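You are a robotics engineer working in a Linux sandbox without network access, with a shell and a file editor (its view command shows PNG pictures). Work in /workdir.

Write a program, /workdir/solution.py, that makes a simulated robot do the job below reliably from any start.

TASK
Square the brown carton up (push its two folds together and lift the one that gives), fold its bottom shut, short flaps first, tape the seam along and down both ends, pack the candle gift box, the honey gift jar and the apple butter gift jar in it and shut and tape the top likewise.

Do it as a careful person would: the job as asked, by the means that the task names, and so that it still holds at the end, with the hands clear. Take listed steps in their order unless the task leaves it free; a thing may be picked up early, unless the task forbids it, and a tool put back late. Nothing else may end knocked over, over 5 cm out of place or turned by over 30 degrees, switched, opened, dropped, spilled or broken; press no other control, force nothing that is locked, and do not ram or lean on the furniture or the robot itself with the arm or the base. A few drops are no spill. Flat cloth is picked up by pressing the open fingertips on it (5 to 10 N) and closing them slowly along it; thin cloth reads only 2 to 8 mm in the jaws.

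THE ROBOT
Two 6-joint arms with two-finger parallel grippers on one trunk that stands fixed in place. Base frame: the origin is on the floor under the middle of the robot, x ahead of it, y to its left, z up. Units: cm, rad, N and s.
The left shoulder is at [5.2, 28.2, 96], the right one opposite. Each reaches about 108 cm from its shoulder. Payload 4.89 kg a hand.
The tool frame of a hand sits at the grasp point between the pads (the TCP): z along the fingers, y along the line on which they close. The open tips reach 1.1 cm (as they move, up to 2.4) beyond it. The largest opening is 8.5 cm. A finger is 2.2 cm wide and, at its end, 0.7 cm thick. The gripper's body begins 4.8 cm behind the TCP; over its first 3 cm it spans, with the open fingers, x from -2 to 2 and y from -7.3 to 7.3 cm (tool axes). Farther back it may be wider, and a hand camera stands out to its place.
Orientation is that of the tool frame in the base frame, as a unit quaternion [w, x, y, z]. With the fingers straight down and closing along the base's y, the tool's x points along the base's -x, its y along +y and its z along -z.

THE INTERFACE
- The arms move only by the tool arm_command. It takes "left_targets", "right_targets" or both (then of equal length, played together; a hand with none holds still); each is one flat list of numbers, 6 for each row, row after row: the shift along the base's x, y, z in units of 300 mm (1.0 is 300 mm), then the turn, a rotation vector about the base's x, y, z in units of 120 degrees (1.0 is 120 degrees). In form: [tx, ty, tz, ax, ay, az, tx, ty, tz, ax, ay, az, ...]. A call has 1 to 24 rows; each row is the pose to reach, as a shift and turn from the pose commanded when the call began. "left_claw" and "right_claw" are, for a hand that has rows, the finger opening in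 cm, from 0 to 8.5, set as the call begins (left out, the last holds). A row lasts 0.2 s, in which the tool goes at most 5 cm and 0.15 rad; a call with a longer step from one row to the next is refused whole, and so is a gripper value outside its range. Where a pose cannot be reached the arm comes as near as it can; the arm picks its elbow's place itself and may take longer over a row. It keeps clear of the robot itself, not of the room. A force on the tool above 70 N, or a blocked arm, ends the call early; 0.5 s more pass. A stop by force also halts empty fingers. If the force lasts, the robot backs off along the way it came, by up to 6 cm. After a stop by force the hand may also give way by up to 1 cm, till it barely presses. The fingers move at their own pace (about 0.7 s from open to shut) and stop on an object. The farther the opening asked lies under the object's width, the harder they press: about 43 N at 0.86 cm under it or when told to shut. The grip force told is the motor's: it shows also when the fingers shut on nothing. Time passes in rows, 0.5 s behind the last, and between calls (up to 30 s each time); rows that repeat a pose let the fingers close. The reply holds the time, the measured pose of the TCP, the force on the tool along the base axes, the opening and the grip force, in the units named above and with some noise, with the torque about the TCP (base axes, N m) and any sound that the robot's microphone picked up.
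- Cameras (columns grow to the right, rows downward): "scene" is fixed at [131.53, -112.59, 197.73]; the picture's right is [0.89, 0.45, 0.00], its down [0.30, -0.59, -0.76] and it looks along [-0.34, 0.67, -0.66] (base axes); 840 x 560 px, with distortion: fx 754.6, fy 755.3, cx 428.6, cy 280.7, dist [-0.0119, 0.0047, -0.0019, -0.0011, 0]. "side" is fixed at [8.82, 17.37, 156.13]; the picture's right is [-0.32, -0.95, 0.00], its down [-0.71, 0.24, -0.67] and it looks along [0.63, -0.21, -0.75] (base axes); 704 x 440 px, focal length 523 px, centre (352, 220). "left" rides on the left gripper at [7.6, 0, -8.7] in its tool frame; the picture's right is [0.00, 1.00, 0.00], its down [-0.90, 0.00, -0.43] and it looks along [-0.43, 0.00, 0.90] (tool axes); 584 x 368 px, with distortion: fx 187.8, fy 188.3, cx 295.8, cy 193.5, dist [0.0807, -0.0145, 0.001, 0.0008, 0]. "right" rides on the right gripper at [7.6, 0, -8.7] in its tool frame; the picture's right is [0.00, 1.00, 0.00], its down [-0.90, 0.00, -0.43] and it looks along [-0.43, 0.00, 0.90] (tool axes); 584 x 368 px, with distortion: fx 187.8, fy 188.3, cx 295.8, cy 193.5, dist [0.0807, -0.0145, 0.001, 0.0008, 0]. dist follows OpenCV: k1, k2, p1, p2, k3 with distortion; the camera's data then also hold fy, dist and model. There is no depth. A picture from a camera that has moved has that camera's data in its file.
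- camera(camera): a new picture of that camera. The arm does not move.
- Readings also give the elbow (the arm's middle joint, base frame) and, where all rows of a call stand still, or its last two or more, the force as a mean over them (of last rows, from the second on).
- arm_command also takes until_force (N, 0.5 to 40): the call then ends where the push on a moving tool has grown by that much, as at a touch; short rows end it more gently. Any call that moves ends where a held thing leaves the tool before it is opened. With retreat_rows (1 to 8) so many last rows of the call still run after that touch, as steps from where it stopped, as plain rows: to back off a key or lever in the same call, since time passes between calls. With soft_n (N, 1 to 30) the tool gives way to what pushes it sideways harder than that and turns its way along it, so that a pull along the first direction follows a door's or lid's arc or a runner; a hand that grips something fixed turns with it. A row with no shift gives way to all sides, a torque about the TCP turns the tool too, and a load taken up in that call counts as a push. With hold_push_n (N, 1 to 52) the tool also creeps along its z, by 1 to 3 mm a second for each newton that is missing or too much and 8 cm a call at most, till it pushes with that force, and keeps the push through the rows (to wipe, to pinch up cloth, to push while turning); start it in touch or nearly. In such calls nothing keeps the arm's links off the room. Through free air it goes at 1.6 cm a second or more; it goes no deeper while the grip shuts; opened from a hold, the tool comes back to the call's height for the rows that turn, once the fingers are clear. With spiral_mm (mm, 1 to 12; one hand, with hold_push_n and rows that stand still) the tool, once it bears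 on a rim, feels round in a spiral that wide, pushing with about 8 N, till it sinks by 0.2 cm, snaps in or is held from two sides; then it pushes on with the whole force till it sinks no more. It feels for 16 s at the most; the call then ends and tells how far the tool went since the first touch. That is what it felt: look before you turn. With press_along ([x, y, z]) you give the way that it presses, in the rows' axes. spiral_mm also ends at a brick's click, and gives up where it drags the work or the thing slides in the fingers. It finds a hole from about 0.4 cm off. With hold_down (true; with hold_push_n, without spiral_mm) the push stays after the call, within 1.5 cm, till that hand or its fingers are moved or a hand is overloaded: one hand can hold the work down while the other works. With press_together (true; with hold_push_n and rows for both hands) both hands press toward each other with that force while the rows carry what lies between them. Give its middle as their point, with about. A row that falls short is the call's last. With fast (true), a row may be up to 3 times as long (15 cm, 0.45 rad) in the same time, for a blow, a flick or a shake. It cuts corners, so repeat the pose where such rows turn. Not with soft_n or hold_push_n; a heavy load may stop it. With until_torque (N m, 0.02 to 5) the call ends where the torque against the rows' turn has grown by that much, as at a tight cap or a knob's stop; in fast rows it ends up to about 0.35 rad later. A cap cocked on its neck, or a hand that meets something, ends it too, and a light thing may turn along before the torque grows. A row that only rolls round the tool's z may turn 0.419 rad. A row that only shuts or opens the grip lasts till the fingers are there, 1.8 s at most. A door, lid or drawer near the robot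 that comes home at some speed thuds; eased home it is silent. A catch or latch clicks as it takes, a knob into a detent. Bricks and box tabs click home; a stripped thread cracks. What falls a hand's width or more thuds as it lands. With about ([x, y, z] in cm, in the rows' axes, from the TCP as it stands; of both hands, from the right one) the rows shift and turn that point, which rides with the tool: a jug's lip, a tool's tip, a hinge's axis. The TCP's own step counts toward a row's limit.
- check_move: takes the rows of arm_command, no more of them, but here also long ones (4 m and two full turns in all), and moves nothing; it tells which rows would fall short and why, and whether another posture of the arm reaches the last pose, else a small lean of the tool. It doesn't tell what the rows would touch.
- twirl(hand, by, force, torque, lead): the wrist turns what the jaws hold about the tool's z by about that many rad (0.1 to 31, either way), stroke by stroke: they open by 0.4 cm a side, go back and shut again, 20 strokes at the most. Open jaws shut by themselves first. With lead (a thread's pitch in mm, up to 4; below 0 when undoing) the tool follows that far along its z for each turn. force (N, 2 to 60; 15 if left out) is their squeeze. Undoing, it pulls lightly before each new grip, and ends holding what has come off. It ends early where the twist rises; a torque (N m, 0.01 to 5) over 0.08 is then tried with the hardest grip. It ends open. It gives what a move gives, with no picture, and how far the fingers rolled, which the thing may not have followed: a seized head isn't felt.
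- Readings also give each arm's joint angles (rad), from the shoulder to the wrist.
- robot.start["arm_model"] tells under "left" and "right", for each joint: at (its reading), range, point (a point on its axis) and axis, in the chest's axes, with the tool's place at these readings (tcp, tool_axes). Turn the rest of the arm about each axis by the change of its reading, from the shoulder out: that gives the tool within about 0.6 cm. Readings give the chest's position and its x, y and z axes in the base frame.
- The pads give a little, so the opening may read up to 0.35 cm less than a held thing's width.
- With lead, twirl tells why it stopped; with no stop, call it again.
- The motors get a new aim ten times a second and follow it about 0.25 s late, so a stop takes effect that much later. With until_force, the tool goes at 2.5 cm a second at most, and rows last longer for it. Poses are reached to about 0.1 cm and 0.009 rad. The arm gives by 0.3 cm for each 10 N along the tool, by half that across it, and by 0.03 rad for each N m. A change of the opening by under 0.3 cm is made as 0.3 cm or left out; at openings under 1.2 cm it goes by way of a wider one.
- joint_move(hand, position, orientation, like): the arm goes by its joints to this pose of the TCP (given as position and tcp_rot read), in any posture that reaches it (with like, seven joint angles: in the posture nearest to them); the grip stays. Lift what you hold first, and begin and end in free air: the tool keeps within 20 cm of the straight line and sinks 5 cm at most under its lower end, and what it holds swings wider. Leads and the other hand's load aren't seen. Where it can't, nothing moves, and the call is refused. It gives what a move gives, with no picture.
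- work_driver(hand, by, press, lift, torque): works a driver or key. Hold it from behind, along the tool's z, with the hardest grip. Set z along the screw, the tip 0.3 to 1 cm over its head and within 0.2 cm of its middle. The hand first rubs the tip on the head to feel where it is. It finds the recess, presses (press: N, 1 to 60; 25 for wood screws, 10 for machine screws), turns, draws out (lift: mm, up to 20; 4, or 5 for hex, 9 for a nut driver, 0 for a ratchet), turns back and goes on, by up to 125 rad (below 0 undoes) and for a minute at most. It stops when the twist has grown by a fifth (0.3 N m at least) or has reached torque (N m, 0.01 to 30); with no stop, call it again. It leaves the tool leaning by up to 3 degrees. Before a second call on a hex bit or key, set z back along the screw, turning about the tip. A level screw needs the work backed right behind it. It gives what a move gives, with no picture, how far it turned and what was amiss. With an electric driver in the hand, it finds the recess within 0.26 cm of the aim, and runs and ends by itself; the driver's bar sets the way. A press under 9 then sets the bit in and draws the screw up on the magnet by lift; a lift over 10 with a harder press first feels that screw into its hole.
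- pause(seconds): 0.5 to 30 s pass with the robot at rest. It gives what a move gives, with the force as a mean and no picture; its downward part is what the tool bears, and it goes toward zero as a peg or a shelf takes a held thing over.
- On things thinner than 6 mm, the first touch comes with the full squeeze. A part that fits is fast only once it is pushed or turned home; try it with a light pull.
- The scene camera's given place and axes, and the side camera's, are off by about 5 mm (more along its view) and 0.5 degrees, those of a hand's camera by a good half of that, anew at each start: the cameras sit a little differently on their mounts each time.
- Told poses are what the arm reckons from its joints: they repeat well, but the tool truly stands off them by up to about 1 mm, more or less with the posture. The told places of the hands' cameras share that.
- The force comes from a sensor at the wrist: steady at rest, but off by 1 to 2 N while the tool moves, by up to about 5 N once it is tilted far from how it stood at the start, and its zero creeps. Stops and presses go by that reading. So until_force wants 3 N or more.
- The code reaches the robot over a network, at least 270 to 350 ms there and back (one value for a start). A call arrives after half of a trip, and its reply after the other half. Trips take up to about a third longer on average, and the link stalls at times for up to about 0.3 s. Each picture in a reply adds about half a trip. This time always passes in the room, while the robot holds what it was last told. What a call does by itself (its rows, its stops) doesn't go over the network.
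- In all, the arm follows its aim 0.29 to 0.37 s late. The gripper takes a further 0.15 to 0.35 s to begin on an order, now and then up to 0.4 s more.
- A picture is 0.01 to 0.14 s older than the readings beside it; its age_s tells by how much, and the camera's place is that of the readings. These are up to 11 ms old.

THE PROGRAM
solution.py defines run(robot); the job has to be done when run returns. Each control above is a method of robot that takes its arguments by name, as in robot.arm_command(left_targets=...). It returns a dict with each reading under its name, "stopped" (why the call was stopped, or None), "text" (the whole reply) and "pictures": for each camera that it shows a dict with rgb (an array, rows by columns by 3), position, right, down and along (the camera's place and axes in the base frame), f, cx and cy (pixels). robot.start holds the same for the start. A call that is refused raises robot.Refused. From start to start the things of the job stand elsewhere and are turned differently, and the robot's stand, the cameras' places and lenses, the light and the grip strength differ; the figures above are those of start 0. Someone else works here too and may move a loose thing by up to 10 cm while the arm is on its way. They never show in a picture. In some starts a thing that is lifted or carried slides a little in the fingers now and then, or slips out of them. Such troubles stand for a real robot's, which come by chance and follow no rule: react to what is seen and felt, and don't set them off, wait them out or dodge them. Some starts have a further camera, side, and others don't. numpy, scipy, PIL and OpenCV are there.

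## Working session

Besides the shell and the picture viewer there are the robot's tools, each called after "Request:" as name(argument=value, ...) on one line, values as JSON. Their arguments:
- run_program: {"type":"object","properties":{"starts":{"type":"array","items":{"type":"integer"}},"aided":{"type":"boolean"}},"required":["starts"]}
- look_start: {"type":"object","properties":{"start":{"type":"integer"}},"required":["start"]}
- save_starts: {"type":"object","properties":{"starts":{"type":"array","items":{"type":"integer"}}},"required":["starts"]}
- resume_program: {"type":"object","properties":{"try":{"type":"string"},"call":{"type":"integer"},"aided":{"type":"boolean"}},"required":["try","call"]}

Start 0 reads:
t: 0.0
left_position: [65.04, 25.35, 101.52]
left_tcp_rot: [0.0, 0.0, 1.0, 0.0]
left_contact_force: [0.0, 0.0, 0.0]
left_ft_torque: [0.0, 0.0, 0.0]
left_grip_width: 8.53
left_grip_force: 0.2
left_joint angles: [0.054, 0.291, 0.0, 1.562, 1.855, 1.571, 0.054]
left_elbow: [18.19, 40.6, 136.7]
right_position: [69.68, -34.06, 99.11]
right_tcp_rot: [0.001, 0.0, 1.0, 0.0]
right_contact_force: [0.0, 0.0, 0.0]
right_ft_torque: [0.0, 0.0, 0.0]
right_grip_width: 8.53
right_grip_force: 0.1
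right_joint angles: [-0.086, 0.374, 0.0, 1.517, 1.89, 1.571, -0.086]
right_elbow: [21.5, -42.61, 135.61]
chest position: [0.01, 0.0, 96.0]
chest axes: [[1.0, 0.0, 0.0], [0.0, 1.0, 0.0], [0.0, 0.0, 1.0]]
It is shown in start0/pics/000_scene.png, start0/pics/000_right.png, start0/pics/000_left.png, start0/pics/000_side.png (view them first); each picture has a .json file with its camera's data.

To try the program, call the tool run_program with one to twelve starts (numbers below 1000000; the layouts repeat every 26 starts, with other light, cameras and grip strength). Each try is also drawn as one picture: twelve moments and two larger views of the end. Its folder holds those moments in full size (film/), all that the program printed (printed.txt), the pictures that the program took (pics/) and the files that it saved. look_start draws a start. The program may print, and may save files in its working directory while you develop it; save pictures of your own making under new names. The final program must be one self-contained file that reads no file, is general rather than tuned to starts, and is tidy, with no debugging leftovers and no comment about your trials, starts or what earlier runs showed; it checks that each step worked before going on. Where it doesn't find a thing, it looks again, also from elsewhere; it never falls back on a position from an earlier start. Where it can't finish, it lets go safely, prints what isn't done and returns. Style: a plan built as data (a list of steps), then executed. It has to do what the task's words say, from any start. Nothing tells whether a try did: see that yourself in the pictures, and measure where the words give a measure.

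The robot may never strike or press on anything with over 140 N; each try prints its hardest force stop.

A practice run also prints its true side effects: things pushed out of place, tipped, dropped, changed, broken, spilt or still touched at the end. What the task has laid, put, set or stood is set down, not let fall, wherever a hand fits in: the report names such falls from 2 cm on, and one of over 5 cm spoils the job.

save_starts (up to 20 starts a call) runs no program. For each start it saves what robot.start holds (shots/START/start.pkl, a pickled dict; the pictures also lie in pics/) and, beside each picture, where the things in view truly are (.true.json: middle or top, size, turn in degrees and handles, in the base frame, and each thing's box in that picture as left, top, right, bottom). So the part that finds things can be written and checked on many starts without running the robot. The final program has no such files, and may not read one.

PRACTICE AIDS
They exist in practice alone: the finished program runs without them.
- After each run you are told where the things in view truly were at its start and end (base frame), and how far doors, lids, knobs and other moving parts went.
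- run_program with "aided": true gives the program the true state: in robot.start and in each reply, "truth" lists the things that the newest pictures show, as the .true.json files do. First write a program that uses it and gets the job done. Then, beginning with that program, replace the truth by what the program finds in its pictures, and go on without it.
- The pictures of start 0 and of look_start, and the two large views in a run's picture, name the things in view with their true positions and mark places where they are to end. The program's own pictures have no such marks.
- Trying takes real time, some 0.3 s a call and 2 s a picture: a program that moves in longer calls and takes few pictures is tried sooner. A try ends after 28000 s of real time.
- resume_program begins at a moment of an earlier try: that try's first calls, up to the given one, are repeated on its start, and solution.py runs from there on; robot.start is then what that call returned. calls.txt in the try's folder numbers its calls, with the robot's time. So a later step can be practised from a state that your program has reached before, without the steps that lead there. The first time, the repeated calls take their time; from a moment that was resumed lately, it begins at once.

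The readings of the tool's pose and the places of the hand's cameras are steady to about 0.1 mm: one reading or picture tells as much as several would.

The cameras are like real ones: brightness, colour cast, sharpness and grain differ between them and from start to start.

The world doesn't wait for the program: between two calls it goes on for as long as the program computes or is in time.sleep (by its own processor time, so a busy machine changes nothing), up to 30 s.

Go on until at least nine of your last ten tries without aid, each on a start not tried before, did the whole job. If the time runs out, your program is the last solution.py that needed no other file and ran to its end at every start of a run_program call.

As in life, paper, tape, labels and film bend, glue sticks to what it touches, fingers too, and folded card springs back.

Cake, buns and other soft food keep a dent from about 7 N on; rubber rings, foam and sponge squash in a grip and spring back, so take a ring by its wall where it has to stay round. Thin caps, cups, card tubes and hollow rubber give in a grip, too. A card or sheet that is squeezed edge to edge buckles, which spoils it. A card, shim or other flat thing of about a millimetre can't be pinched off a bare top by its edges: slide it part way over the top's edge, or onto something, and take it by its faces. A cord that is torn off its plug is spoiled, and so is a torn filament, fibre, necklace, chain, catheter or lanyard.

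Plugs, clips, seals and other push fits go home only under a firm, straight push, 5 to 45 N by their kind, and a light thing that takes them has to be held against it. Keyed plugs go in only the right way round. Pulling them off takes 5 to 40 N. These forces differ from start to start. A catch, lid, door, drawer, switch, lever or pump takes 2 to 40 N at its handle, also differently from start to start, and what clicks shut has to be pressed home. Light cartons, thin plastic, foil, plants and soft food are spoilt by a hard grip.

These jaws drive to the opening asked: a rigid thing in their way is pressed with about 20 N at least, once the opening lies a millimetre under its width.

```bash
cd /workdir; ls -laR . | head -50; cat start0/pics/*.json; nproc; free -g; python3 -c "import numpy, scipy, cv2, PIL; print(numpy.__version__, scipy.__version__, cv2.__version__)"
```

```text
.:
total 16
drwxr-xr-x  4 agent agent 4096 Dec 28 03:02 .
drwxr-xr-x 22 root  root  4096 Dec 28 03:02 ..
drwxr-xr-x  2 agent agent 4096 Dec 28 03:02 pics
drwxr-xr-x  3 agent agent 4096 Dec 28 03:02 start0

./pics:
total 8
drwxr-xr-x 2 agent agent 4096 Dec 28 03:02 .
drwxr-xr-x 4 agent agent 4096 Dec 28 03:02 ..

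./start0:
total 12
drwxr-xr-x 3 agent agent 4096 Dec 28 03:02 .
drwxr-xr-x 4 agent agent 4096 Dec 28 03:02 ..
drwxr-xr-x 2 agent agent 4096 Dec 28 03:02 pics

./start0/pics:
total 1716
drwxr-xr-x 2 agent agent   4096 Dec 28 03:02 .
drwxr-xr-x 3 agent agent   4096 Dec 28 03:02 ..
-rw-r--r-- 1 agent agent    267 Jan  1  1970 000_left.json
-rw-r--r-- 1 agent agent 312048 Jan  1  1970 000_left.png
-rw-r--r-- 1 agent agent    272 Jan  1  1970 000_right.json
-rw-r--r-- 1 agent agent 312580 Jan  1  1970 000_right.png
-rw-r--r-- 1 agent agent    276 Jan  1  1970 000_scene.json
-rw-r--r-- 1 agent agent 598359 Jan  1  1970 000_scene.png
-rw-r--r-- 1 agent agent    194 Jan  1  1970 000_side.json
-rw-r--r-- 1 agent agent 499474 Jan  1  1970 000_side.png
{"position": [57.45, 25.36, 110.12], "right": [-0.0002, 1.0, 0.0006], "down": [0.9032, 0.0, 0.4292], "along": [0.4292, 0.0005, -0.9032], "f": 187.8, "cx": 295.8, "cy": 193.5, "fy": 188.3, "dist": [0.0807, -0.0145, 0.001, 0.0008, 0], "model": "radial", "age_s": 0.031}{"position": [62.14, -34.02, 107.77], "right": [-0.0001, 1.0, 0.0009], "down": [0.9026, -0.0003, 0.4306], "along": [0.4306, 0.0009, -0.9026], "f": 187.8, "cx": 295.8, "cy": 193.5, "fy": 188.3, "dist": [0.0807, -0.0145, 0.001, 0.0008, 0], "model": "radial", "age_s": 0.025}{"position": [131.53, -112.59, 197.73], "right": [0.8927, 0.4507, 0.0], "down": [0.2956, -0.5853, -0.755], "along": [-0.3403, 0.674, -0.6557], "f": 754.6, "cx": 428.6, "cy": 280.7, "fy": 755.3, "dist": [-0.0119, 0.0047, -0.0019, -0.0011, 0], "model": "radial", "age_s": 0.056}{"position": [8.82, 17.37, 156.13], "right": [-0.3212, -0.947, 0.0], "down": [-0.7063, 0.2396, -0.6661], "along": [0.6308, -0.214, -0.7459], "f": 523.0, "cx": 352.0, "cy": 220.0, "age_s": 0.064}2
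               total        used        free      shared  buff/cache   available
Mem:               3           0           3           0           0           3
Swap:              0           0           0
2.3.5 1.16.1 4.12.0
```

View /workdir/start0/pics/000_scene.png

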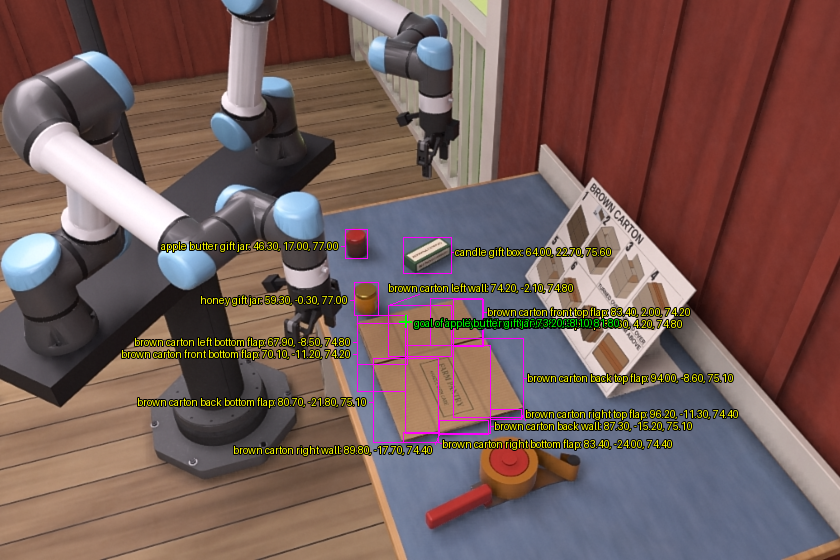

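View /workdir/start0/pics/000_side.png

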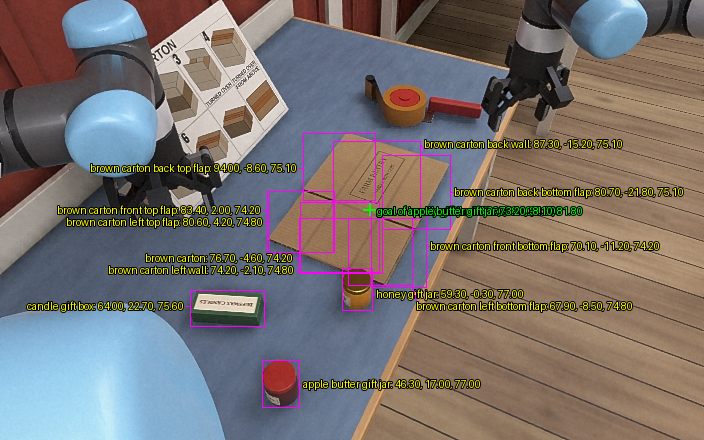

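View /workdir/start0/pics/000_left.png

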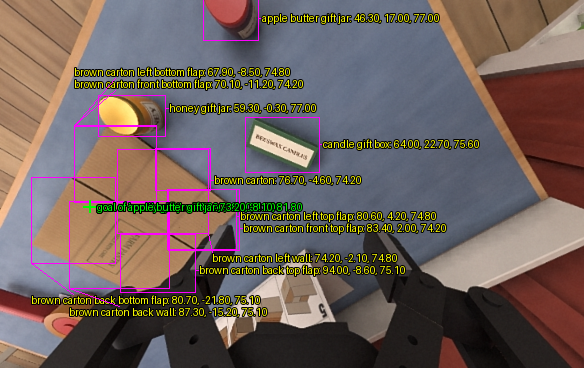

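View /workdir/start0/pics/000_right.png

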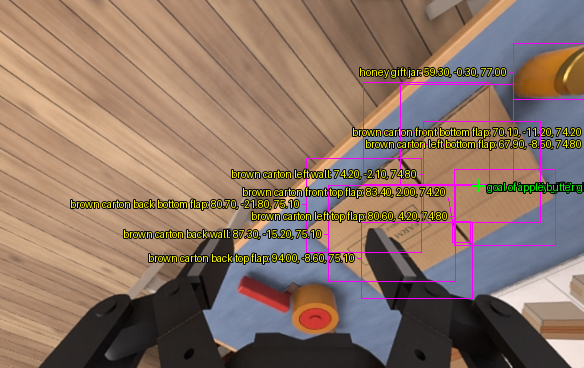

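Request:
save_starts(starts=[0,1,2,3,4,5,6,7,8,9,10,11,12])

```text
shots/0: start.pkl, pics/000_scene.true.json, pics/000_right.true.json, pics/000_left.true.json, pics/000_side.true.json
shots/1: start.pkl, pics/000_scene.true.json, pics/000_right.true.json, pics/000_left.true.json, pics/000_side.true.json
shots/2: start.pkl, pics/000_scene.true.json, pics/000_right.true.json, pics/000_left.true.json, pics/000_side.true.json
shots/3: start.pkl, pics/000_scene.true.json, pics/000_right.true.json, pics/000_left.true.json, pics/000_side.true.json
shots/4: start.pkl, pics/000_scene.true.json, pics/000_right.true.json, pics/000_left.true.json, pics/000_side.true.json
shots/5: start.pkl, pics/000_scene.true.json, pics/000_right.true.json, pics/000_left.true.json, pics/000_side.true.json
shots/6: start.pkl, pics/000_scene.true.json, pics/000_right.true.json, pics/000_left.true.json, pics/000_side.true.json
shots/7: start.pkl, pics/000_scene.true.json, pics/000_right.true.json, pics/000_left.true.json, pics/000_side.true.json
shots/8: start.pkl, pics/000_scene.true.json, pics/000_right.true.json, pics/000_left.true.json, pics/000_side.true.json
shots/9: start.pkl, pics/000_scene.true.json, pics/000_right.true.json, pics/000_left.true.json, pics/000_side.true.json
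shots/10: start.pkl, pics/000_scene.true.json, pics/000_right.true.json, pics/000_left.true.json, pics/000_side.true.json
shots/11: start.pkl, pics/000_scene.true.json, pics/000_right.true.json, pics/000_left.true.json, pics/000_side.true.json
shots/12: start.pkl, pics/000_scene.true.json, pics/000_right.true.json, pics/000_left.true.json, pics/000_side.true.json
```

Request:
save_starts(starts=[13,14,15,16,17,18,19,20,21,22,23,24,25])

```text
shots/13: start.pkl, pics/000_scene.true.json, pics/000_right.true.json, pics/000_left.true.json, pics/000_side.true.json
shots/14: start.pkl, pics/000_scene.true.json, pics/000_right.true.json, pics/000_left.true.json, pics/000_side.true.json
shots/15: start.pkl, pics/000_scene.true.json, pics/000_right.true.json, pics/000_left.true.json, pics/000_side.true.json
shots/16: start.pkl, pics/000_scene.true.json, pics/000_right.true.json, pics/000_left.true.json, pics/000_side.true.json
shots/17: start.pkl, pics/000_scene.true.json, pics/000_right.true.json, pics/000_left.true.json, pics/000_side.true.json
shots/18: start.pkl, pics/000_scene.true.json, pics/000_right.true.json, pics/000_left.true.json, pics/000_side.true.json
shots/19: start.pkl, pics/000_scene.true.json, pics/000_right.true.json, pics/000_left.true.json, pics/000_side.true.json
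shots/20: start.pkl, pics/000_scene.true.json, pics/000_right.true.json, pics/000_left.true.json, pics/000_side.true.json
shots/21: start.pkl, pics/000_scene.true.json, pics/000_right.true.json, pics/000_left.true.json, pics/000_side.true.json
shots/22: start.pkl, pics/000_scene.true.json, pics/000_right.true.json, pics/000_left.true.json, pics/000_side.true.json
shots/23: start.pkl, pics/000_scene.true.json, pics/000_right.true.json, pics/000_left.true.json, pics/000_side.true.json
shots/24: start.pkl, pics/000_scene.true.json, pics/000_right.true.json, pics/000_left.true.json, pics/000_side.true.json
shots/25: start.pkl, pics/000_scene.true.json, pics/000_right.true.json, pics/000_left.true.json, pics/000_side.true.json
```

```bash
cd /workdir; ls shots/0 shots/0/pics; python3 -c "
import json,pickle
print(json.dumps(json.load(open('shots/0/pics/000_scene.true.json'))))
d=pickle.load(open('shots/0/start.pkl','rb'))
for k,v in d.items():
    if k=='pictures':
        for c,p in v.items(): print(c,{a:(b if a!='rgb' else b.shape) for a,b in p.items()})
    else: print(k,v)
"
```

```text
shots/0:
pics
start.pkl

shots/0/pics:
000_left.json
000_left.png
000_left.true.json
000_right.json
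000_right.png
000_right.true.json
000_scene.json
000_scene.png
000_scene.true.json
000_side.json
000_side.png
000_side.true.json
{"time_s": 0.0, "things": [{"name": "brown carton", "centre": [76.7, -4.6, 74.2], "size": [22.0, 11.1, 0.4], "yaw": -45.0, "tilt": 0, "foot_top_z": [74.0, 74.3]}, {"name": "candle gift box", "centre": [64.0, 22.7, 75.6], "size": [12.0, 4.8, 3.2], "yaw": 66.0, "tilt": 0, "foot_top_z": [74.0, 77.2], "box": [403, 237, 451, 273]}, {"name": "brown carton inside", "top": [73.2, -8.1, 81.8], "size": [20.8, 13.8], "yaw": -45.0}, {"name": "honey gift jar", "centre": [59.3, -0.3, 77.0], "size": [5.4, 5.3, 6.0], "yaw": 151.0, "tilt": 0, "foot_top_z": [74.0, 80.0], "box": [354, 282, 378, 315]}, {"name": "apple butter gift jar", "centre": [46.3, 17.0, 77.0], "size": [5.4, 5.3, 6.0], "yaw": 174.0, "tilt": 0, "foot_top_z": [74.0, 80.0], "box": [345, 229, 367, 258]}, {"name": "brown carton back bottom flap", "centre": [80.7, -21.8, 75.1], "handles": [[81.1, -26.5, 75.1]], "moves": "turns", "axis": [0.71, -0.71, 0.0], "pivot": [83.4, -19.1, 75.1], "now": 0.0, "shut_open": [90.0, 0.0], "box": [373, 358, 438, 442]}, {"name": "brown carton right bottom flap", "centre": [83.4, -24.0, 74.4], "handles": [[79.6, -24.4, 74.4]], "moves": "turns", "axis": [-0.71, 0.71, -0.03], "pivot": [86.1, -21.3, 74.4], "now": -0.0, "shut_open": [90.0, 0.0], "box": [403, 432, 438, 442]}, {"name": "brown carton front bottom flap", "centre": [70.1, -11.2, 74.2], "handles": [[65.5, -10.8, 74.2]], "moves": "turns", "axis": [-0.71, 0.71, 0.0], "pivot": [72.8, -8.5, 74.2], "now": 0.0, "shut_open": [90.0, 0.0], "box": [357, 323, 405, 391]}, {"name": "brown carton back wall", "centre": [87.3, -15.2, 75.1], "moves": "turns", "axis": [-0.71, -0.71, 0.0], "pivot": [95.1, -23.0, 74.9], "now": 178.0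, "shut_open": [90.0, 0.0], "box": [405, 345, 490, 433]}, {"name": "brown carton left bottom flap", "centre": [67.9, -8.5, 74.8], "handles": [[67.5, -12.3, 74.9]], "moves": "turns", "axis": [0.71, -0.71, 0.03], "pivot": [70.6, -5.8, 74.8], "now": 0.0, "shut_open": [90.0, 0.0], "box": [357, 315, 407, 364]}, {"name": "brown carton right wall", "centre": [89.8, -17.7, 74.4], "moves": "turns", "axis": [-0.71, -0.71, 0.0], "pivot": [84.5, -12.4, 74.3], "now": 2.0, "shut_open": [90.0, 0.0], "box": [439, 420, 488, 434]}, {"name": "brown carton left top flap", "centre": [80.6, 4.2, 74.8], "handles": [[82.7, 6.4, 74.8]], "moves": "turns", "axis": [-0.71, 0.71, -0.03], "pivot": [77.9, 1.5, 74.8], "now": 0.0, "shut_open": [90.0, 0.0], "box": [430, 298, 482, 345]}, {"name": "brown carton left wall", "centre": [74.2, -2.1, 74.8], "moves": "turns", "axis": [-0.71, -0.71, 0.0], "pivot": [79.5, -7.4, 74.9], "now": 2.0, "shut_open": [90.0, 0.0], "box": [388, 305, 451, 356]}, {"name": "brown carton front top flap", "centre": [83.4, 2.0, 74.2], "handles": [[85.5, 4.1, 74.2]], "moves": "turns", "axis": [0.71, -0.71, 0.0], "pivot": [80.7, -0.7, 74.2], "now": 0.0, "shut_open": [90.0, 0.0], "box": [453, 299, 483, 346]}, {"name": "brown carton back top flap", "centre": [94.0, -8.6, 75.1], "handles": [[96.1, -6.5, 75.1]], "moves": "turns", "axis": [-0.71, 0.71, 0.0], "pivot": [91.3, -11.3, 75.1], "now": 0.0, "shut_open": [90.0, 0.0], "box": [453, 338, 523, 417]}, {"name": "brown carton right top flap", "centre": [96.2, -11.3, 74.4], "handles": [[98.3, -9.2, 74.4]], "moves": "turns", "axis": [0.71, -0.71, 0.03], "pivot": [93.5, -14.0, 74.4], "now": -0.0, "shut_open": [90.0, 0.0], "box": [490, 409, 521, 419]}]}
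stopped None
text t: 0.0
left_position: [65.04, 25.35, 101.52]
left_tcp_rot: [0.0, 0.0, 1.0, 0.0]
left_contact_force: [0.0, 0.0, 0.0]
left_ft_torque: [0.0, 0.0, 0.0]
left_grip_width: 8.53
left_grip_force: 0.2
left_joint angles: [0.054, 0.291, 0.0, 1.562, 1.855, 1.571, 0.054]
left_elbow: [18.19, 40.6, 136.7]
right_position: [69.68, -34.06, 99.11]
right_tcp_rot: [0.001, 0.0, 1.0, 0.0]
right_contact_force: [0.0, 0.0, 0.0]
right_ft_torque: [0.0, 0.0, 0.0]
right_grip_width: 8.53
right_grip_force: 0.1
right_joint angles: [-0.086, 0.374, 0.0, 1.517, 1.89, 1.571, -0.086]
right_elbow: [21.5, -42.61, 135.61]
chest position: [0.01, 0.0, 96.0]
chest axes: [[1.0, 0.0, 0.0], [0.0, 1.0, 0.0], [0.0, 0.0, 1.0]]
t 0.0
left_position [65.04, 25.35, 101.52]
left_tcp_rot [0.0, 0.0, 1.0, 0.0]
left_contact_force [0.0, 0.0, 0.0]
left_ft_torque [0.0, 0.0, 0.0]
left_grip_width 8.53
left_grip_force 0.2
left_joint angles [0.054, 0.291, 0.0, 1.562, 1.855, 1.571, 0.054]
left_elbow [18.19, 40.6, 136.7]
right_position [69.68, -34.06, 99.11]
right_tcp_rot [0.001, 0.0, 1.0, 0.0]
right_contact_force [0.0, 0.0, 0.0]
right_ft_torque [0.0, 0.0, 0.0]
right_grip_width 8.53
right_grip_force 0.1
right_joint angles [-0.086, 0.374, 0.0, 1.517, 1.89, 1.571, -0.086]
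right_elbow [21.5, -42.61, 135.61]
chest position [0.01, 0.0, 96.0]
chest axes [[1.0, 0.0, 0.0], [0.0, 1.0, 0.0], [0.0, 0.0, 1.0]]
scene {'position': array([ 131.53, -112.59,  197.73]), 'right': array([0.8927, 0.4507, 0.    ]), 'down': array([ 0.2956, -0.5853, -0.755 ]), 'along': array([-0.3403,  0.674 , -0.6557]), 'f': 754.6, 'cx': 428.6, 'cy': 280.7, 'fy': 755.3, 'dist': array([-0.0119,  0.0047, -0.0019, -0.0011,  0.    ]), 'model': 'radial', 'age_s': 0.056, 'rgb': (560, 840, 3)}
right {'position': array([ 62.14, -34.02, 107.77]), 'right': array([-1.e-04,  1.e+00,  9.e-04]), 'down': array([ 9.026e-01, -3.000e-04,  4.306e-01]), 'along': array([ 4.306e-01,  9.000e-04, -9.026e-01]), 'f': 187.8, 'cx': 295.8, 'cy': 193.5, 'fy': 188.3, 'dist': array([ 0.0807, -0.0145,  0.001 ,  0.0008,  0.    ]), 'model': 'radial', 'age_s': 0.025, 'rgb': (368, 584, 3)}
left {'position': array([ 57.45,  25.36, 110.12]), 'right': array([-2.e-04,  1.e+00,  6.e-04]), 'down': array([0.9032, 0.    , 0.4292]), 'along': array([ 4.292e-01,  5.000e-04, -9.032e-01]), 'f': 187.8, 'cx': 295.8, 'cy': 193.5, 'fy': 188.3, 'dist': array([ 0.0807, -0.0145,  0.001 ,  0.0008,  0.    ]), 'model': 'radial', 'age_s': 0.031, 'rgb': (368, 584, 3)}
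side {'position': array([  8.82,  17.37, 156.13]), 'right': array([-0.3212, -0.947 ,  0.    ]), 'down': array([-0.7063,  0.2396, -0.6661]), 'along': array([ 0.6308, -0.214 , -0.7459]), 'f': 523.0, 'cx': 352.0, 'cy': 220.0, 'age_s': 0.064, 'rgb': (440, 704, 3)}
arm_model {'left': {'at': [0.0548, 0.29182, 0.0, 1.56294, 1.85459, 1.57097, 0.05445], 'range': [[-2.96706, 2.96706], [-1.65806, 1.95477], [0.0, 0.0], [0.03491, 2.86234], [-1.15192, 4.76475], [-2.96706, 2.96706], [-3.05433, 3.05433]], 'point': [[6.0, 42.0, 0.0], [5.24, 28.22, 0.0], [5.24, 28.22, 0.0], [18.17, 40.63, 40.7], [55.74, 38.57, 29.72], [55.05, 25.89, 29.72], [65.03, 25.34, 19.72]], 'axis': [[0.0, 0.0, -1.0], [0.0548, 0.9985, 0.0], [0.0, 0.0, 0.0], [0.0548, 0.9985, 0.0], [-0.0548, -0.9985, 0.0], [0.9985, -0.0548, -0.0001], [0.0001, -0.0002, 1.0]], 'slides': [False, False, False, False, False, False, False], 'tcp': [65.03, 25.34, 5.52], 'tool_axes': [[-1.0, 0.0003, 0.0001], [0.0003, 1.0, 0.0002], [-0.0001, 0.0002, -1.0]]}, 'right': {'at': [-0.08639, 0.37333, 0.0, 1.51599, 1.89072, 1.57027, -0.08604], 'range': [[-2.96706, 2.96706], [-1.65806, 1.95477], [0.0, 0.0], [0.03491, 2.86234], [-1.15192, 4.76475], [-2.96706, 2.96706], [-3.05433, 3.05433]], 'point': [[6.0, -42.0, 0.0], [7.19, -28.25, 0.0], [7.19, -28.25, 0.0], [21.5, -42.64, 39.57], [58.59, -45.85, 27.3], [59.69, -33.2, 27.3], [69.66, -34.05, 17.31]], 'axis': [[0.0, 0.0, 1.0], [0.0862, 0.9963, 0.0], [0.0, 0.0, 0.0], [0.0862, 0.9963, 0.0], [-0.0862, -0.9963, 0.0], [-0.9963, 0.0862, -0.0014], [0.0014, 0.0003, -1.0]], 'slides': [False, False, False, False, False, False, False], 'tcp': [69.68, -34.05, 3.11], 'tool_axes': [[-1.0, 0.0003, -0.0014], [0.0003, 1.0, 0.0003], [0.0014, 0.0003, -1.0]]}}
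```

View /workdir/shots/0/pics/000_scene.png

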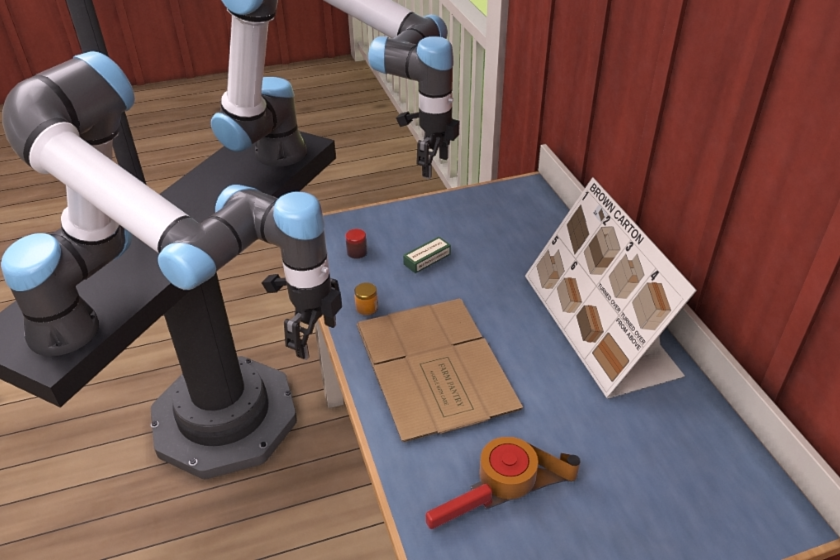

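```bash
cd /workdir; mkdir -p tmp; python3 -c "
import cv2,numpy as np,json,pickle
for k in range(0,26,6):
    ims=[]
    for s in range(k,k+6):
        if s<26:
            im=cv2.imread(f'shots/{s}/pics/000_scene.png')
            im=cv2.resize(im,(840,560))
        else: im=np.zeros((560,840,3),np.uint8)
        cv2.putText(im,str(s),(10,40),0,1.2,(0,255,255),2)
        ims.append(im)
    cv2.imwrite(f'tmp/m{k}.png',np.vstack([np.hstack(ims[i:i+2]) for i in (0,2,4)]))
for s in range(26):
    d=pickle.load(open(f'shots/{s}/start.pkl','rb'))
    T={}
    for c in d['pictures']:
        for t in json.load(open(f'shots/{s}/pics/000_{c}.true.json'))['things']: T[t['name']]=t
    print(s,list(d['pictures']),d['pictures']['scene']['position'],d['chest position'])
    for n,t in T.items():
        if 'flap' in n or 'wall' in n: continue
        print('    ',n,t.get('centre',t.get('top')),t.get('size'),t.get('yaw'))
"
```

```text
0 ['scene', 'right', 'left', 'side'] [ 131.53 -112.59  197.73] [0.01, 0.0, 96.0]
     brown carton [76.7, -4.6, 74.2] [22.0, 11.1, 0.4] -45.0
     candle gift box [64.0, 22.7, 75.6] [12.0, 4.8, 3.2] 66.0
     brown carton inside [73.2, -8.1, 81.8] [20.8, 13.8] -45.0
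     honey gift jar [59.3, -0.3, 77.0] [5.4, 5.3, 6.0] 151.0
     apple butter gift jar [46.3, 17.0, 77.0] [5.4, 5.3, 6.0] 174.0
1 ['scene', 'right', 'left', 'side'] [ 18.19   4.07 163.26] [-0.02, -0.0, 96.0]
     brown carton [83.2, -16.5, 74.2] [22.0, 11.1, 0.4] -55.0
     candle gift box [78.0, 6.9, 75.6] [12.0, 4.8, 3.2] 0.0
     brown carton inside [79.1, -19.4, 81.8] [20.8, 13.8] -55.0
     honey gift jar [52.8, -12.4, 77.0] [5.4, 5.3, 6.0] 55.0
     apple butter gift jar [55.9, 9.8, 77.0] [5.4, 5.3, 6.0] -60.0
2 ['scene', 'right', 'left', 'side'] [105.04 -95.77 182.13] [0.01, 0.01, 96.0]
     brown carton [79.5, -13.8, 74.2] [22.0, 11.1, 0.4] -35.0
     candle gift box [69.3, 11.3, 75.6] [12.0, 4.8, 3.2] 137.0
     brown carton inside [76.6, -17.8, 81.8] [20.8, 13.8] -35.0
     honey gift jar [56.4, -12.6, 77.0] [5.4, 5.3, 6.0] 9.0
     apple butter gift jar [65.1, 0.4, 77.0] [5.4, 5.3, 6.0] -51.0
3 ['scene', 'right', 'left', 'side'] [ -2.75  10.99 190.8 ] [-0.0, 0.01, 95.99]
     candle gift box [68.0, 12.2, 75.6] [12.0, 4.8, 3.2] -175.0
     brown carton inside [81.7, -7.7, 81.8] [20.8, 13.8] -108.0
     honey gift jar [62.3, -10.5, 77.0] [5.4, 5.3, 6.0] 165.0
     apple butter gift jar [47.4, 0.1, 77.0] [5.4, 5.3, 6.0] -125.0
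4 ['scene', 'right', 'left', 'side'] [  -0.93 -107.88  150.04] [-0.01, -0.01, 96.01]
     brown carton [38.5, -50.5, 74.2] [22.0, 11.1, 0.4] -88.0
     candle gift box [45.9, -13.2, 75.6] [12.0, 4.8, 3.2] -161.0
     brown carton inside [33.5, -50.7, 81.8] [20.8, 13.8] -88.0
     honey gift jar [47.9, -29.1, 77.0] [5.4, 5.3, 6.0] 128.0
     apple butter gift jar [35.1, -27.9, 77.0] [5.4, 5.3, 6.0] 146.0
5 ['scene', 'right', 'left', 'side'] [  6.51   2.44 145.63] [-0.0, 0.01, 96.01]
     brown carton [74.1, -10.1, 74.2] [22.0, 11.1, 0.4] -44.0
     candle gift box [66.8, 16.4, 75.6] [12.0, 4.8, 3.2] -161.0
     brown carton inside [70.6, -13.6, 81.8] [20.8, 13.8] -44.0
     honey gift jar [70.0, 31.6, 77.0] [5.4, 5.3, 6.0] 102.0
     apple butter gift jar [50.4, 12.0, 77.0] [5.4, 5.3, 6.0] -52.0
6 ['scene', 'right', 'left', 'side'] [ 95.85 -55.52 163.52] [0.01, -0.01, 96.0]
     brown carton [79.3, -7.2, 74.2] [22.0, 11.1, 0.4] 62.0
     candle gift box [59.8, 24.4, 75.6] [12.0, 4.8, 3.2] 75.0
     brown carton inside [83.7, -9.6, 81.8] [20.8, 13.8] 62.0
     honey gift jar [61.4, 6.6, 77.0] [5.4, 5.3, 6.0] 134.0
     apple butter gift jar [52.7, 15.2, 77.0] [5.4, 5.3, 6.0] -134.0
7 ['scene', 'right', 'left', 'side'] [-1.0000e-01 -9.1000e-01  1.3928e+02] [0.01, -0.01, 95.98]
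     brown carton [81.8, -18.4, 74.2] [22.0, 11.1, 0.4] -38.0
     candle gift box [78.0, 9.3, 75.6] [12.0, 4.8, 3.2] 51.0
     brown carton inside [78.8, -22.4, 81.8] [20.8, 13.8] -38.0
     honey gift jar [54.8, 8.7, 77.0] [5.4, 5.3, 6.0] 113.0
     apple butter gift jar [65.8, 1.8, 77.0] [5.4, 5.3, 6.0] -21.0
8 ['scene', 'right', 'left', 'side'] [  6.24  -3.73 162.4 ] [-0.01, -0.01, 96.01]
     brown carton [76.7, -11.7, 74.2] [22.0, 11.1, 0.4] -45.0
     candle gift box [55.6, 14.8, 75.6] [12.0, 4.8, 3.2] 95.0
     brown carton inside [73.2, -15.2, 81.8] [20.8, 13.8] -45.0
     honey gift jar [52.5, -12.9, 77.0] [5.4, 5.3, 6.0] -116.0
     apple butter gift jar [49.5, 2.4, 77.0] [5.4, 5.3, 6.0] 84.0
9 ['scene', 'right', 'left', 'side'] [ 93.96 -77.58 137.43] [0.01, 0.0, 95.99]
     brown carton [70.9, -8.2, 74.2] [22.0, 11.1, 0.4] -29.0
     candle gift box [86.1, 10.3, 75.6] [12.0, 4.8, 3.2] -159.0
     brown carton inside [68.5, -12.6, 81.8] [20.8, 13.8] -29.0
     honey gift jar [64.2, 12.8, 77.0] [5.4, 5.3, 6.0] -163.0
     apple butter gift jar [54.4, 17.3, 77.0] [5.4, 5.3, 6.0] -157.0
10 ['scene', 'right', 'left', 'side'] [100.44 -77.76 137.71] [-0.01, 0.01, 96.0]
     candle gift box [67.3, 4.6, 75.6] [12.0, 4.8, 3.2] -43.0
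     brown carton inside [74.8, -13.1, 81.8] [20.8, 13.8] -73.0
     honey gift jar [75.3, 9.3, 77.0] [5.4, 5.3, 6.0] -157.0
     apple butter gift jar [52.2, 2.6, 77.0] [5.4, 5.3, 6.0] -158.0
11 ['scene', 'right', 'left', 'side'] [ 89.28 -76.21 145.89] [-0.02, 0.01, 95.99]
     brown carton [76.7, -12.5, 74.2] [22.0, 11.1, 0.4] -37.0
     candle gift box [59.9, 10.0, 75.6] [12.0, 4.8, 3.2] -35.0
     brown carton inside [73.7, -16.4, 81.8] [20.8, 13.8] -37.0
     honey gift jar [64.0, 26.8, 77.0] [5.4, 5.3, 6.0] 2.0
     apple butter gift jar [49.7, -5.1, 77.0] [5.4, 5.3, 6.0] 83.0
12 ['scene', 'right', 'left', 'side'] [108.6  -82.61 143.34] [-0.0, -0.01, 96.0]
     brown carton [80.4, -20.7, 74.2] [22.0, 11.1, 0.4] -45.0
     candle gift box [57.2, -8.6, 75.6] [12.0, 4.8, 3.2] 62.0
     brown carton inside [76.8, -24.1, 81.8] [20.8, 13.8] -45.0
     honey gift jar [65.4, 2.9, 77.0] [5.4, 5.3, 6.0] 42.0
     apple butter gift jar [43.9, -3.4, 77.0] [5.4, 5.3, 6.0] -16.0
13 ['scene', 'right', 'left', 'side'] [  25.42 -110.48  161.69] [-0.01, -0.01, 96.01]
     brown carton [36.3, -54.7, 74.2] [22.0, 11.1, 0.4] -90.0
     candle gift box [60.2, -21.0, 75.6] [12.0, 4.8, 3.2] -92.0
     brown carton inside [31.3, -54.7, 81.8] [20.8, 13.8] -90.0
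     honey gift jar [47.4, -32.5, 77.0] [5.4, 5.3, 6.0] 12.0
     apple butter gift jar [38.7, -28.5, 77.0] [5.4, 5.3, 6.0] 140.0
     leaflet [87.2, -64.4, 87.3] [42.0, 19.3, 26.5] -82.0
14 ['scene', 'right', 'left', 'side'] [-10.16   9.57 146.46] [0.02, 0.01, 95.99]
     brown carton [75.4, -15.4, 74.2] [22.0, 11.1, 0.4] 32.0
     candle gift box [68.3, 13.6, 75.6] [12.0, 4.8, 3.2] 100.0
     brown carton inside [78.1, -19.6, 81.8] [20.8, 13.8] 32.0
     honey gift jar [37.7, 12.0, 77.0] [5.4, 5.3, 6.0] 108.0
     apple butter gift jar [59.9, -4.2, 77.0] [5.4, 5.3, 6.0] -141.0
15 ['scene', 'right', 'left', 'side'] [118.46 -92.37 178.34] [-0.0, 0.01, 96.02]
     brown carton [76.9, 4.9, 74.2] [22.0, 11.1, 0.4] -40.0
     candle gift box [61.6, 18.7, 75.6] [12.0, 4.8, 3.2] 27.0
     brown carton inside [73.7, 1.1, 81.8] [20.8, 13.8] -40.0
     honey gift jar [51.9, 1.9, 77.0] [5.4, 5.3, 6.0] -176.0
     apple butter gift jar [51.0, 13.4, 77.0] [5.4, 5.3, 6.0] -29.0
16 ['scene', 'right', 'left', 'side'] [ 91.01 -82.91 145.61] [0.01, 0.01, 96.0]
     brown carton [73.4, -11.1, 74.2] [22.0, 11.1, 0.4] 16.0
     candle gift box [65.1, 15.1, 75.6] [12.0, 4.8, 3.2] 74.0
     brown carton inside [74.8, -15.8, 81.8] [20.8, 13.8] 16.0
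     honey gift jar [51.4, -3.1, 77.0] [5.4, 5.3, 6.0] -9.0
     apple butter gift jar [44.4, 3.8, 77.0] [5.4, 5.3, 6.0] 86.0
17 ['scene', 'right', 'left', 'side'] [100.06 -61.59 162.44] [-0.01, -0.01, 95.99]
     brown carton [77.2, -8.2, 74.2] [22.0, 11.1, 0.4] -56.0
     candle gift box [53.6, 16.3, 75.6] [12.0, 4.8, 3.2] -88.0
     brown carton inside [73.1, -10.9, 81.8] [20.8, 13.8] -56.0
     honey gift jar [43.5, 8.3, 77.0] [5.4, 5.3, 6.0] -163.0
     apple butter gift jar [64.2, 10.2, 77.0] [5.4, 5.3, 6.0] -156.0
18 ['scene', 'right', 'left', 'side'] [ 92.96 -94.13 180.62] [-0.01, -0.01, 96.01]
     brown carton [72.0, -9.8, 74.2] [22.0, 11.1, 0.4] -39.0
     candle gift box [52.3, 15.0, 75.6] [12.0, 4.8, 3.2] 80.0
     brown carton inside [68.8, -13.6, 81.8] [20.8, 13.8] -39.0
     honey gift jar [37.5, 8.6, 77.0] [5.4, 5.3, 6.0] 74.0
     apple butter gift jar [46.7, 2.0, 77.0] [5.4, 5.3, 6.0] -151.0
     leaflet [102.3, 16.4, 87.3] [42.0, 19.3, 26.5] -49.0
19 ['scene', 'right', 'left', 'side'] [  2.76  -0.21 144.66] [-0.01, -0.0, 96.0]
     brown carton [74.1, -10.8, 74.2] [22.0, 11.1, 0.4] -8.0
     candle gift box [65.9, 26.8, 75.6] [12.0, 4.8, 3.2] -51.0
     brown carton inside [73.5, -15.7, 81.8] [20.8, 13.8] -8.0
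     honey gift jar [62.3, 5.5, 77.0] [5.4, 5.3, 6.0] 119.0
     apple butter gift jar [50.5, 13.0, 77.0] [5.4, 5.3, 6.0] -155.0
     leaflet [96.2, 19.6, 87.3] [42.0, 19.3, 26.5] -44.0
20 ['scene', 'right', 'left', 'side'] [ 1.4990e+01 -1.0000e-02  1.5717e+02] [-0.0, -0.01, 96.0]
     brown carton [76.7, -18.7, 74.2] [22.0, 11.1, 0.4] -45.0
     candle gift box [64.8, 11.7, 75.6] [12.0, 4.8, 3.2] 151.0
     brown carton inside [73.2, -22.2, 81.8] [20.8, 13.8] -45.0
     honey gift jar [75.9, 4.7, 77.0] [5.4, 5.3, 6.0] 125.0
     apple butter gift jar [63.5, -0.8, 77.0] [5.4, 5.3, 6.0] 89.0
21 ['scene', 'right', 'left', 'side'] [111.84 -81.99 176.53] [0.01, -0.01, 95.99]
     brown carton [75.1, -7.6, 74.2] [22.0, 11.1, 0.4] -32.0
     candle gift box [46.5, 1.1, 75.6] [12.0, 4.8, 3.2] -67.0
     brown carton inside [72.5, -11.8, 81.8] [20.8, 13.8] -32.0
     honey gift jar [63.6, 24.0, 77.0] [5.4, 5.3, 6.0] -42.0
     apple butter gift jar [52.0, 9.4, 77.0] [5.4, 5.3, 6.0] 129.0
22 ['scene', 'right', 'left', 'side'] [117.68 -94.81 172.16] [0.01, 0.0, 96.0]
     brown carton [80.0, -13.8, 74.2] [22.0, 11.1, 0.4] -50.0
     candle gift box [68.2, 12.0, 75.6] [12.0, 4.8, 3.2] -73.0
     brown carton inside [76.1, -17.0, 81.8] [20.8, 13.8] -50.0
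     honey gift jar [60.7, 3.6, 77.0] [5.4, 5.3, 6.0] 127.0
     apple butter gift jar [50.9, 4.9, 77.0] [5.4, 5.3, 6.0] -138.0
23 ['scene', 'right', 'left', 'side'] [ -9.26  18.02 138.92] [-0.0, 0.0, 96.0]
     brown carton [72.6, -6.7, 74.2] [22.0, 11.1, 0.4] -49.0
     candle gift box [44.9, 8.8, 75.6] [12.0, 4.8, 3.2] 90.0
     brown carton inside [68.9, -10.0, 81.8] [20.8, 13.8] -49.0
     honey gift jar [60.3, 10.5, 77.0] [5.4, 5.3, 6.0] 102.0
     apple butter gift jar [39.0, 19.6, 77.0] [5.4, 5.3, 6.0] -152.0
     leaflet [93.1, 18.7, 87.3] [42.0, 19.3, 26.5] -45.0
24 ['scene', 'right', 'left', 'side'] [109.7  -53.06 158.35] [-0.0, -0.02, 96.01]
     brown carton [79.3, -6.2, 74.2] [22.0, 11.1, 0.4] -57.0
     candle gift box [67.3, 25.5, 75.6] [12.0, 4.8, 3.2] -64.0
     brown carton inside [75.1, -9.0, 81.8] [20.8, 13.8] -57.0
     honey gift jar [65.3, 5.5, 77.0] [5.4, 5.3, 6.0] 136.0
     apple butter gift jar [52.3, 13.8, 77.0] [5.4, 5.3, 6.0] -91.0
25 ['scene', 'right', 'left', 'side'] [102.6  -75.91 140.32] [-0.01, 0.01, 96.01]
     brown carton [82.4, -13.8, 74.2] [22.0, 11.1, 0.4] -56.0
     candle gift box [82.5, 15.8, 75.6] [12.0, 4.8, 3.2] -37.0
     brown carton inside [78.3, -16.5, 81.8] [20.8, 13.8] -56.0
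     honey gift jar [63.2, -3.2, 77.0] [5.4, 5.3, 6.0] -34.0
     apple butter gift jar [66.0, 6.6, 77.0] [5.4, 5.3, 6.0] -51.0
```

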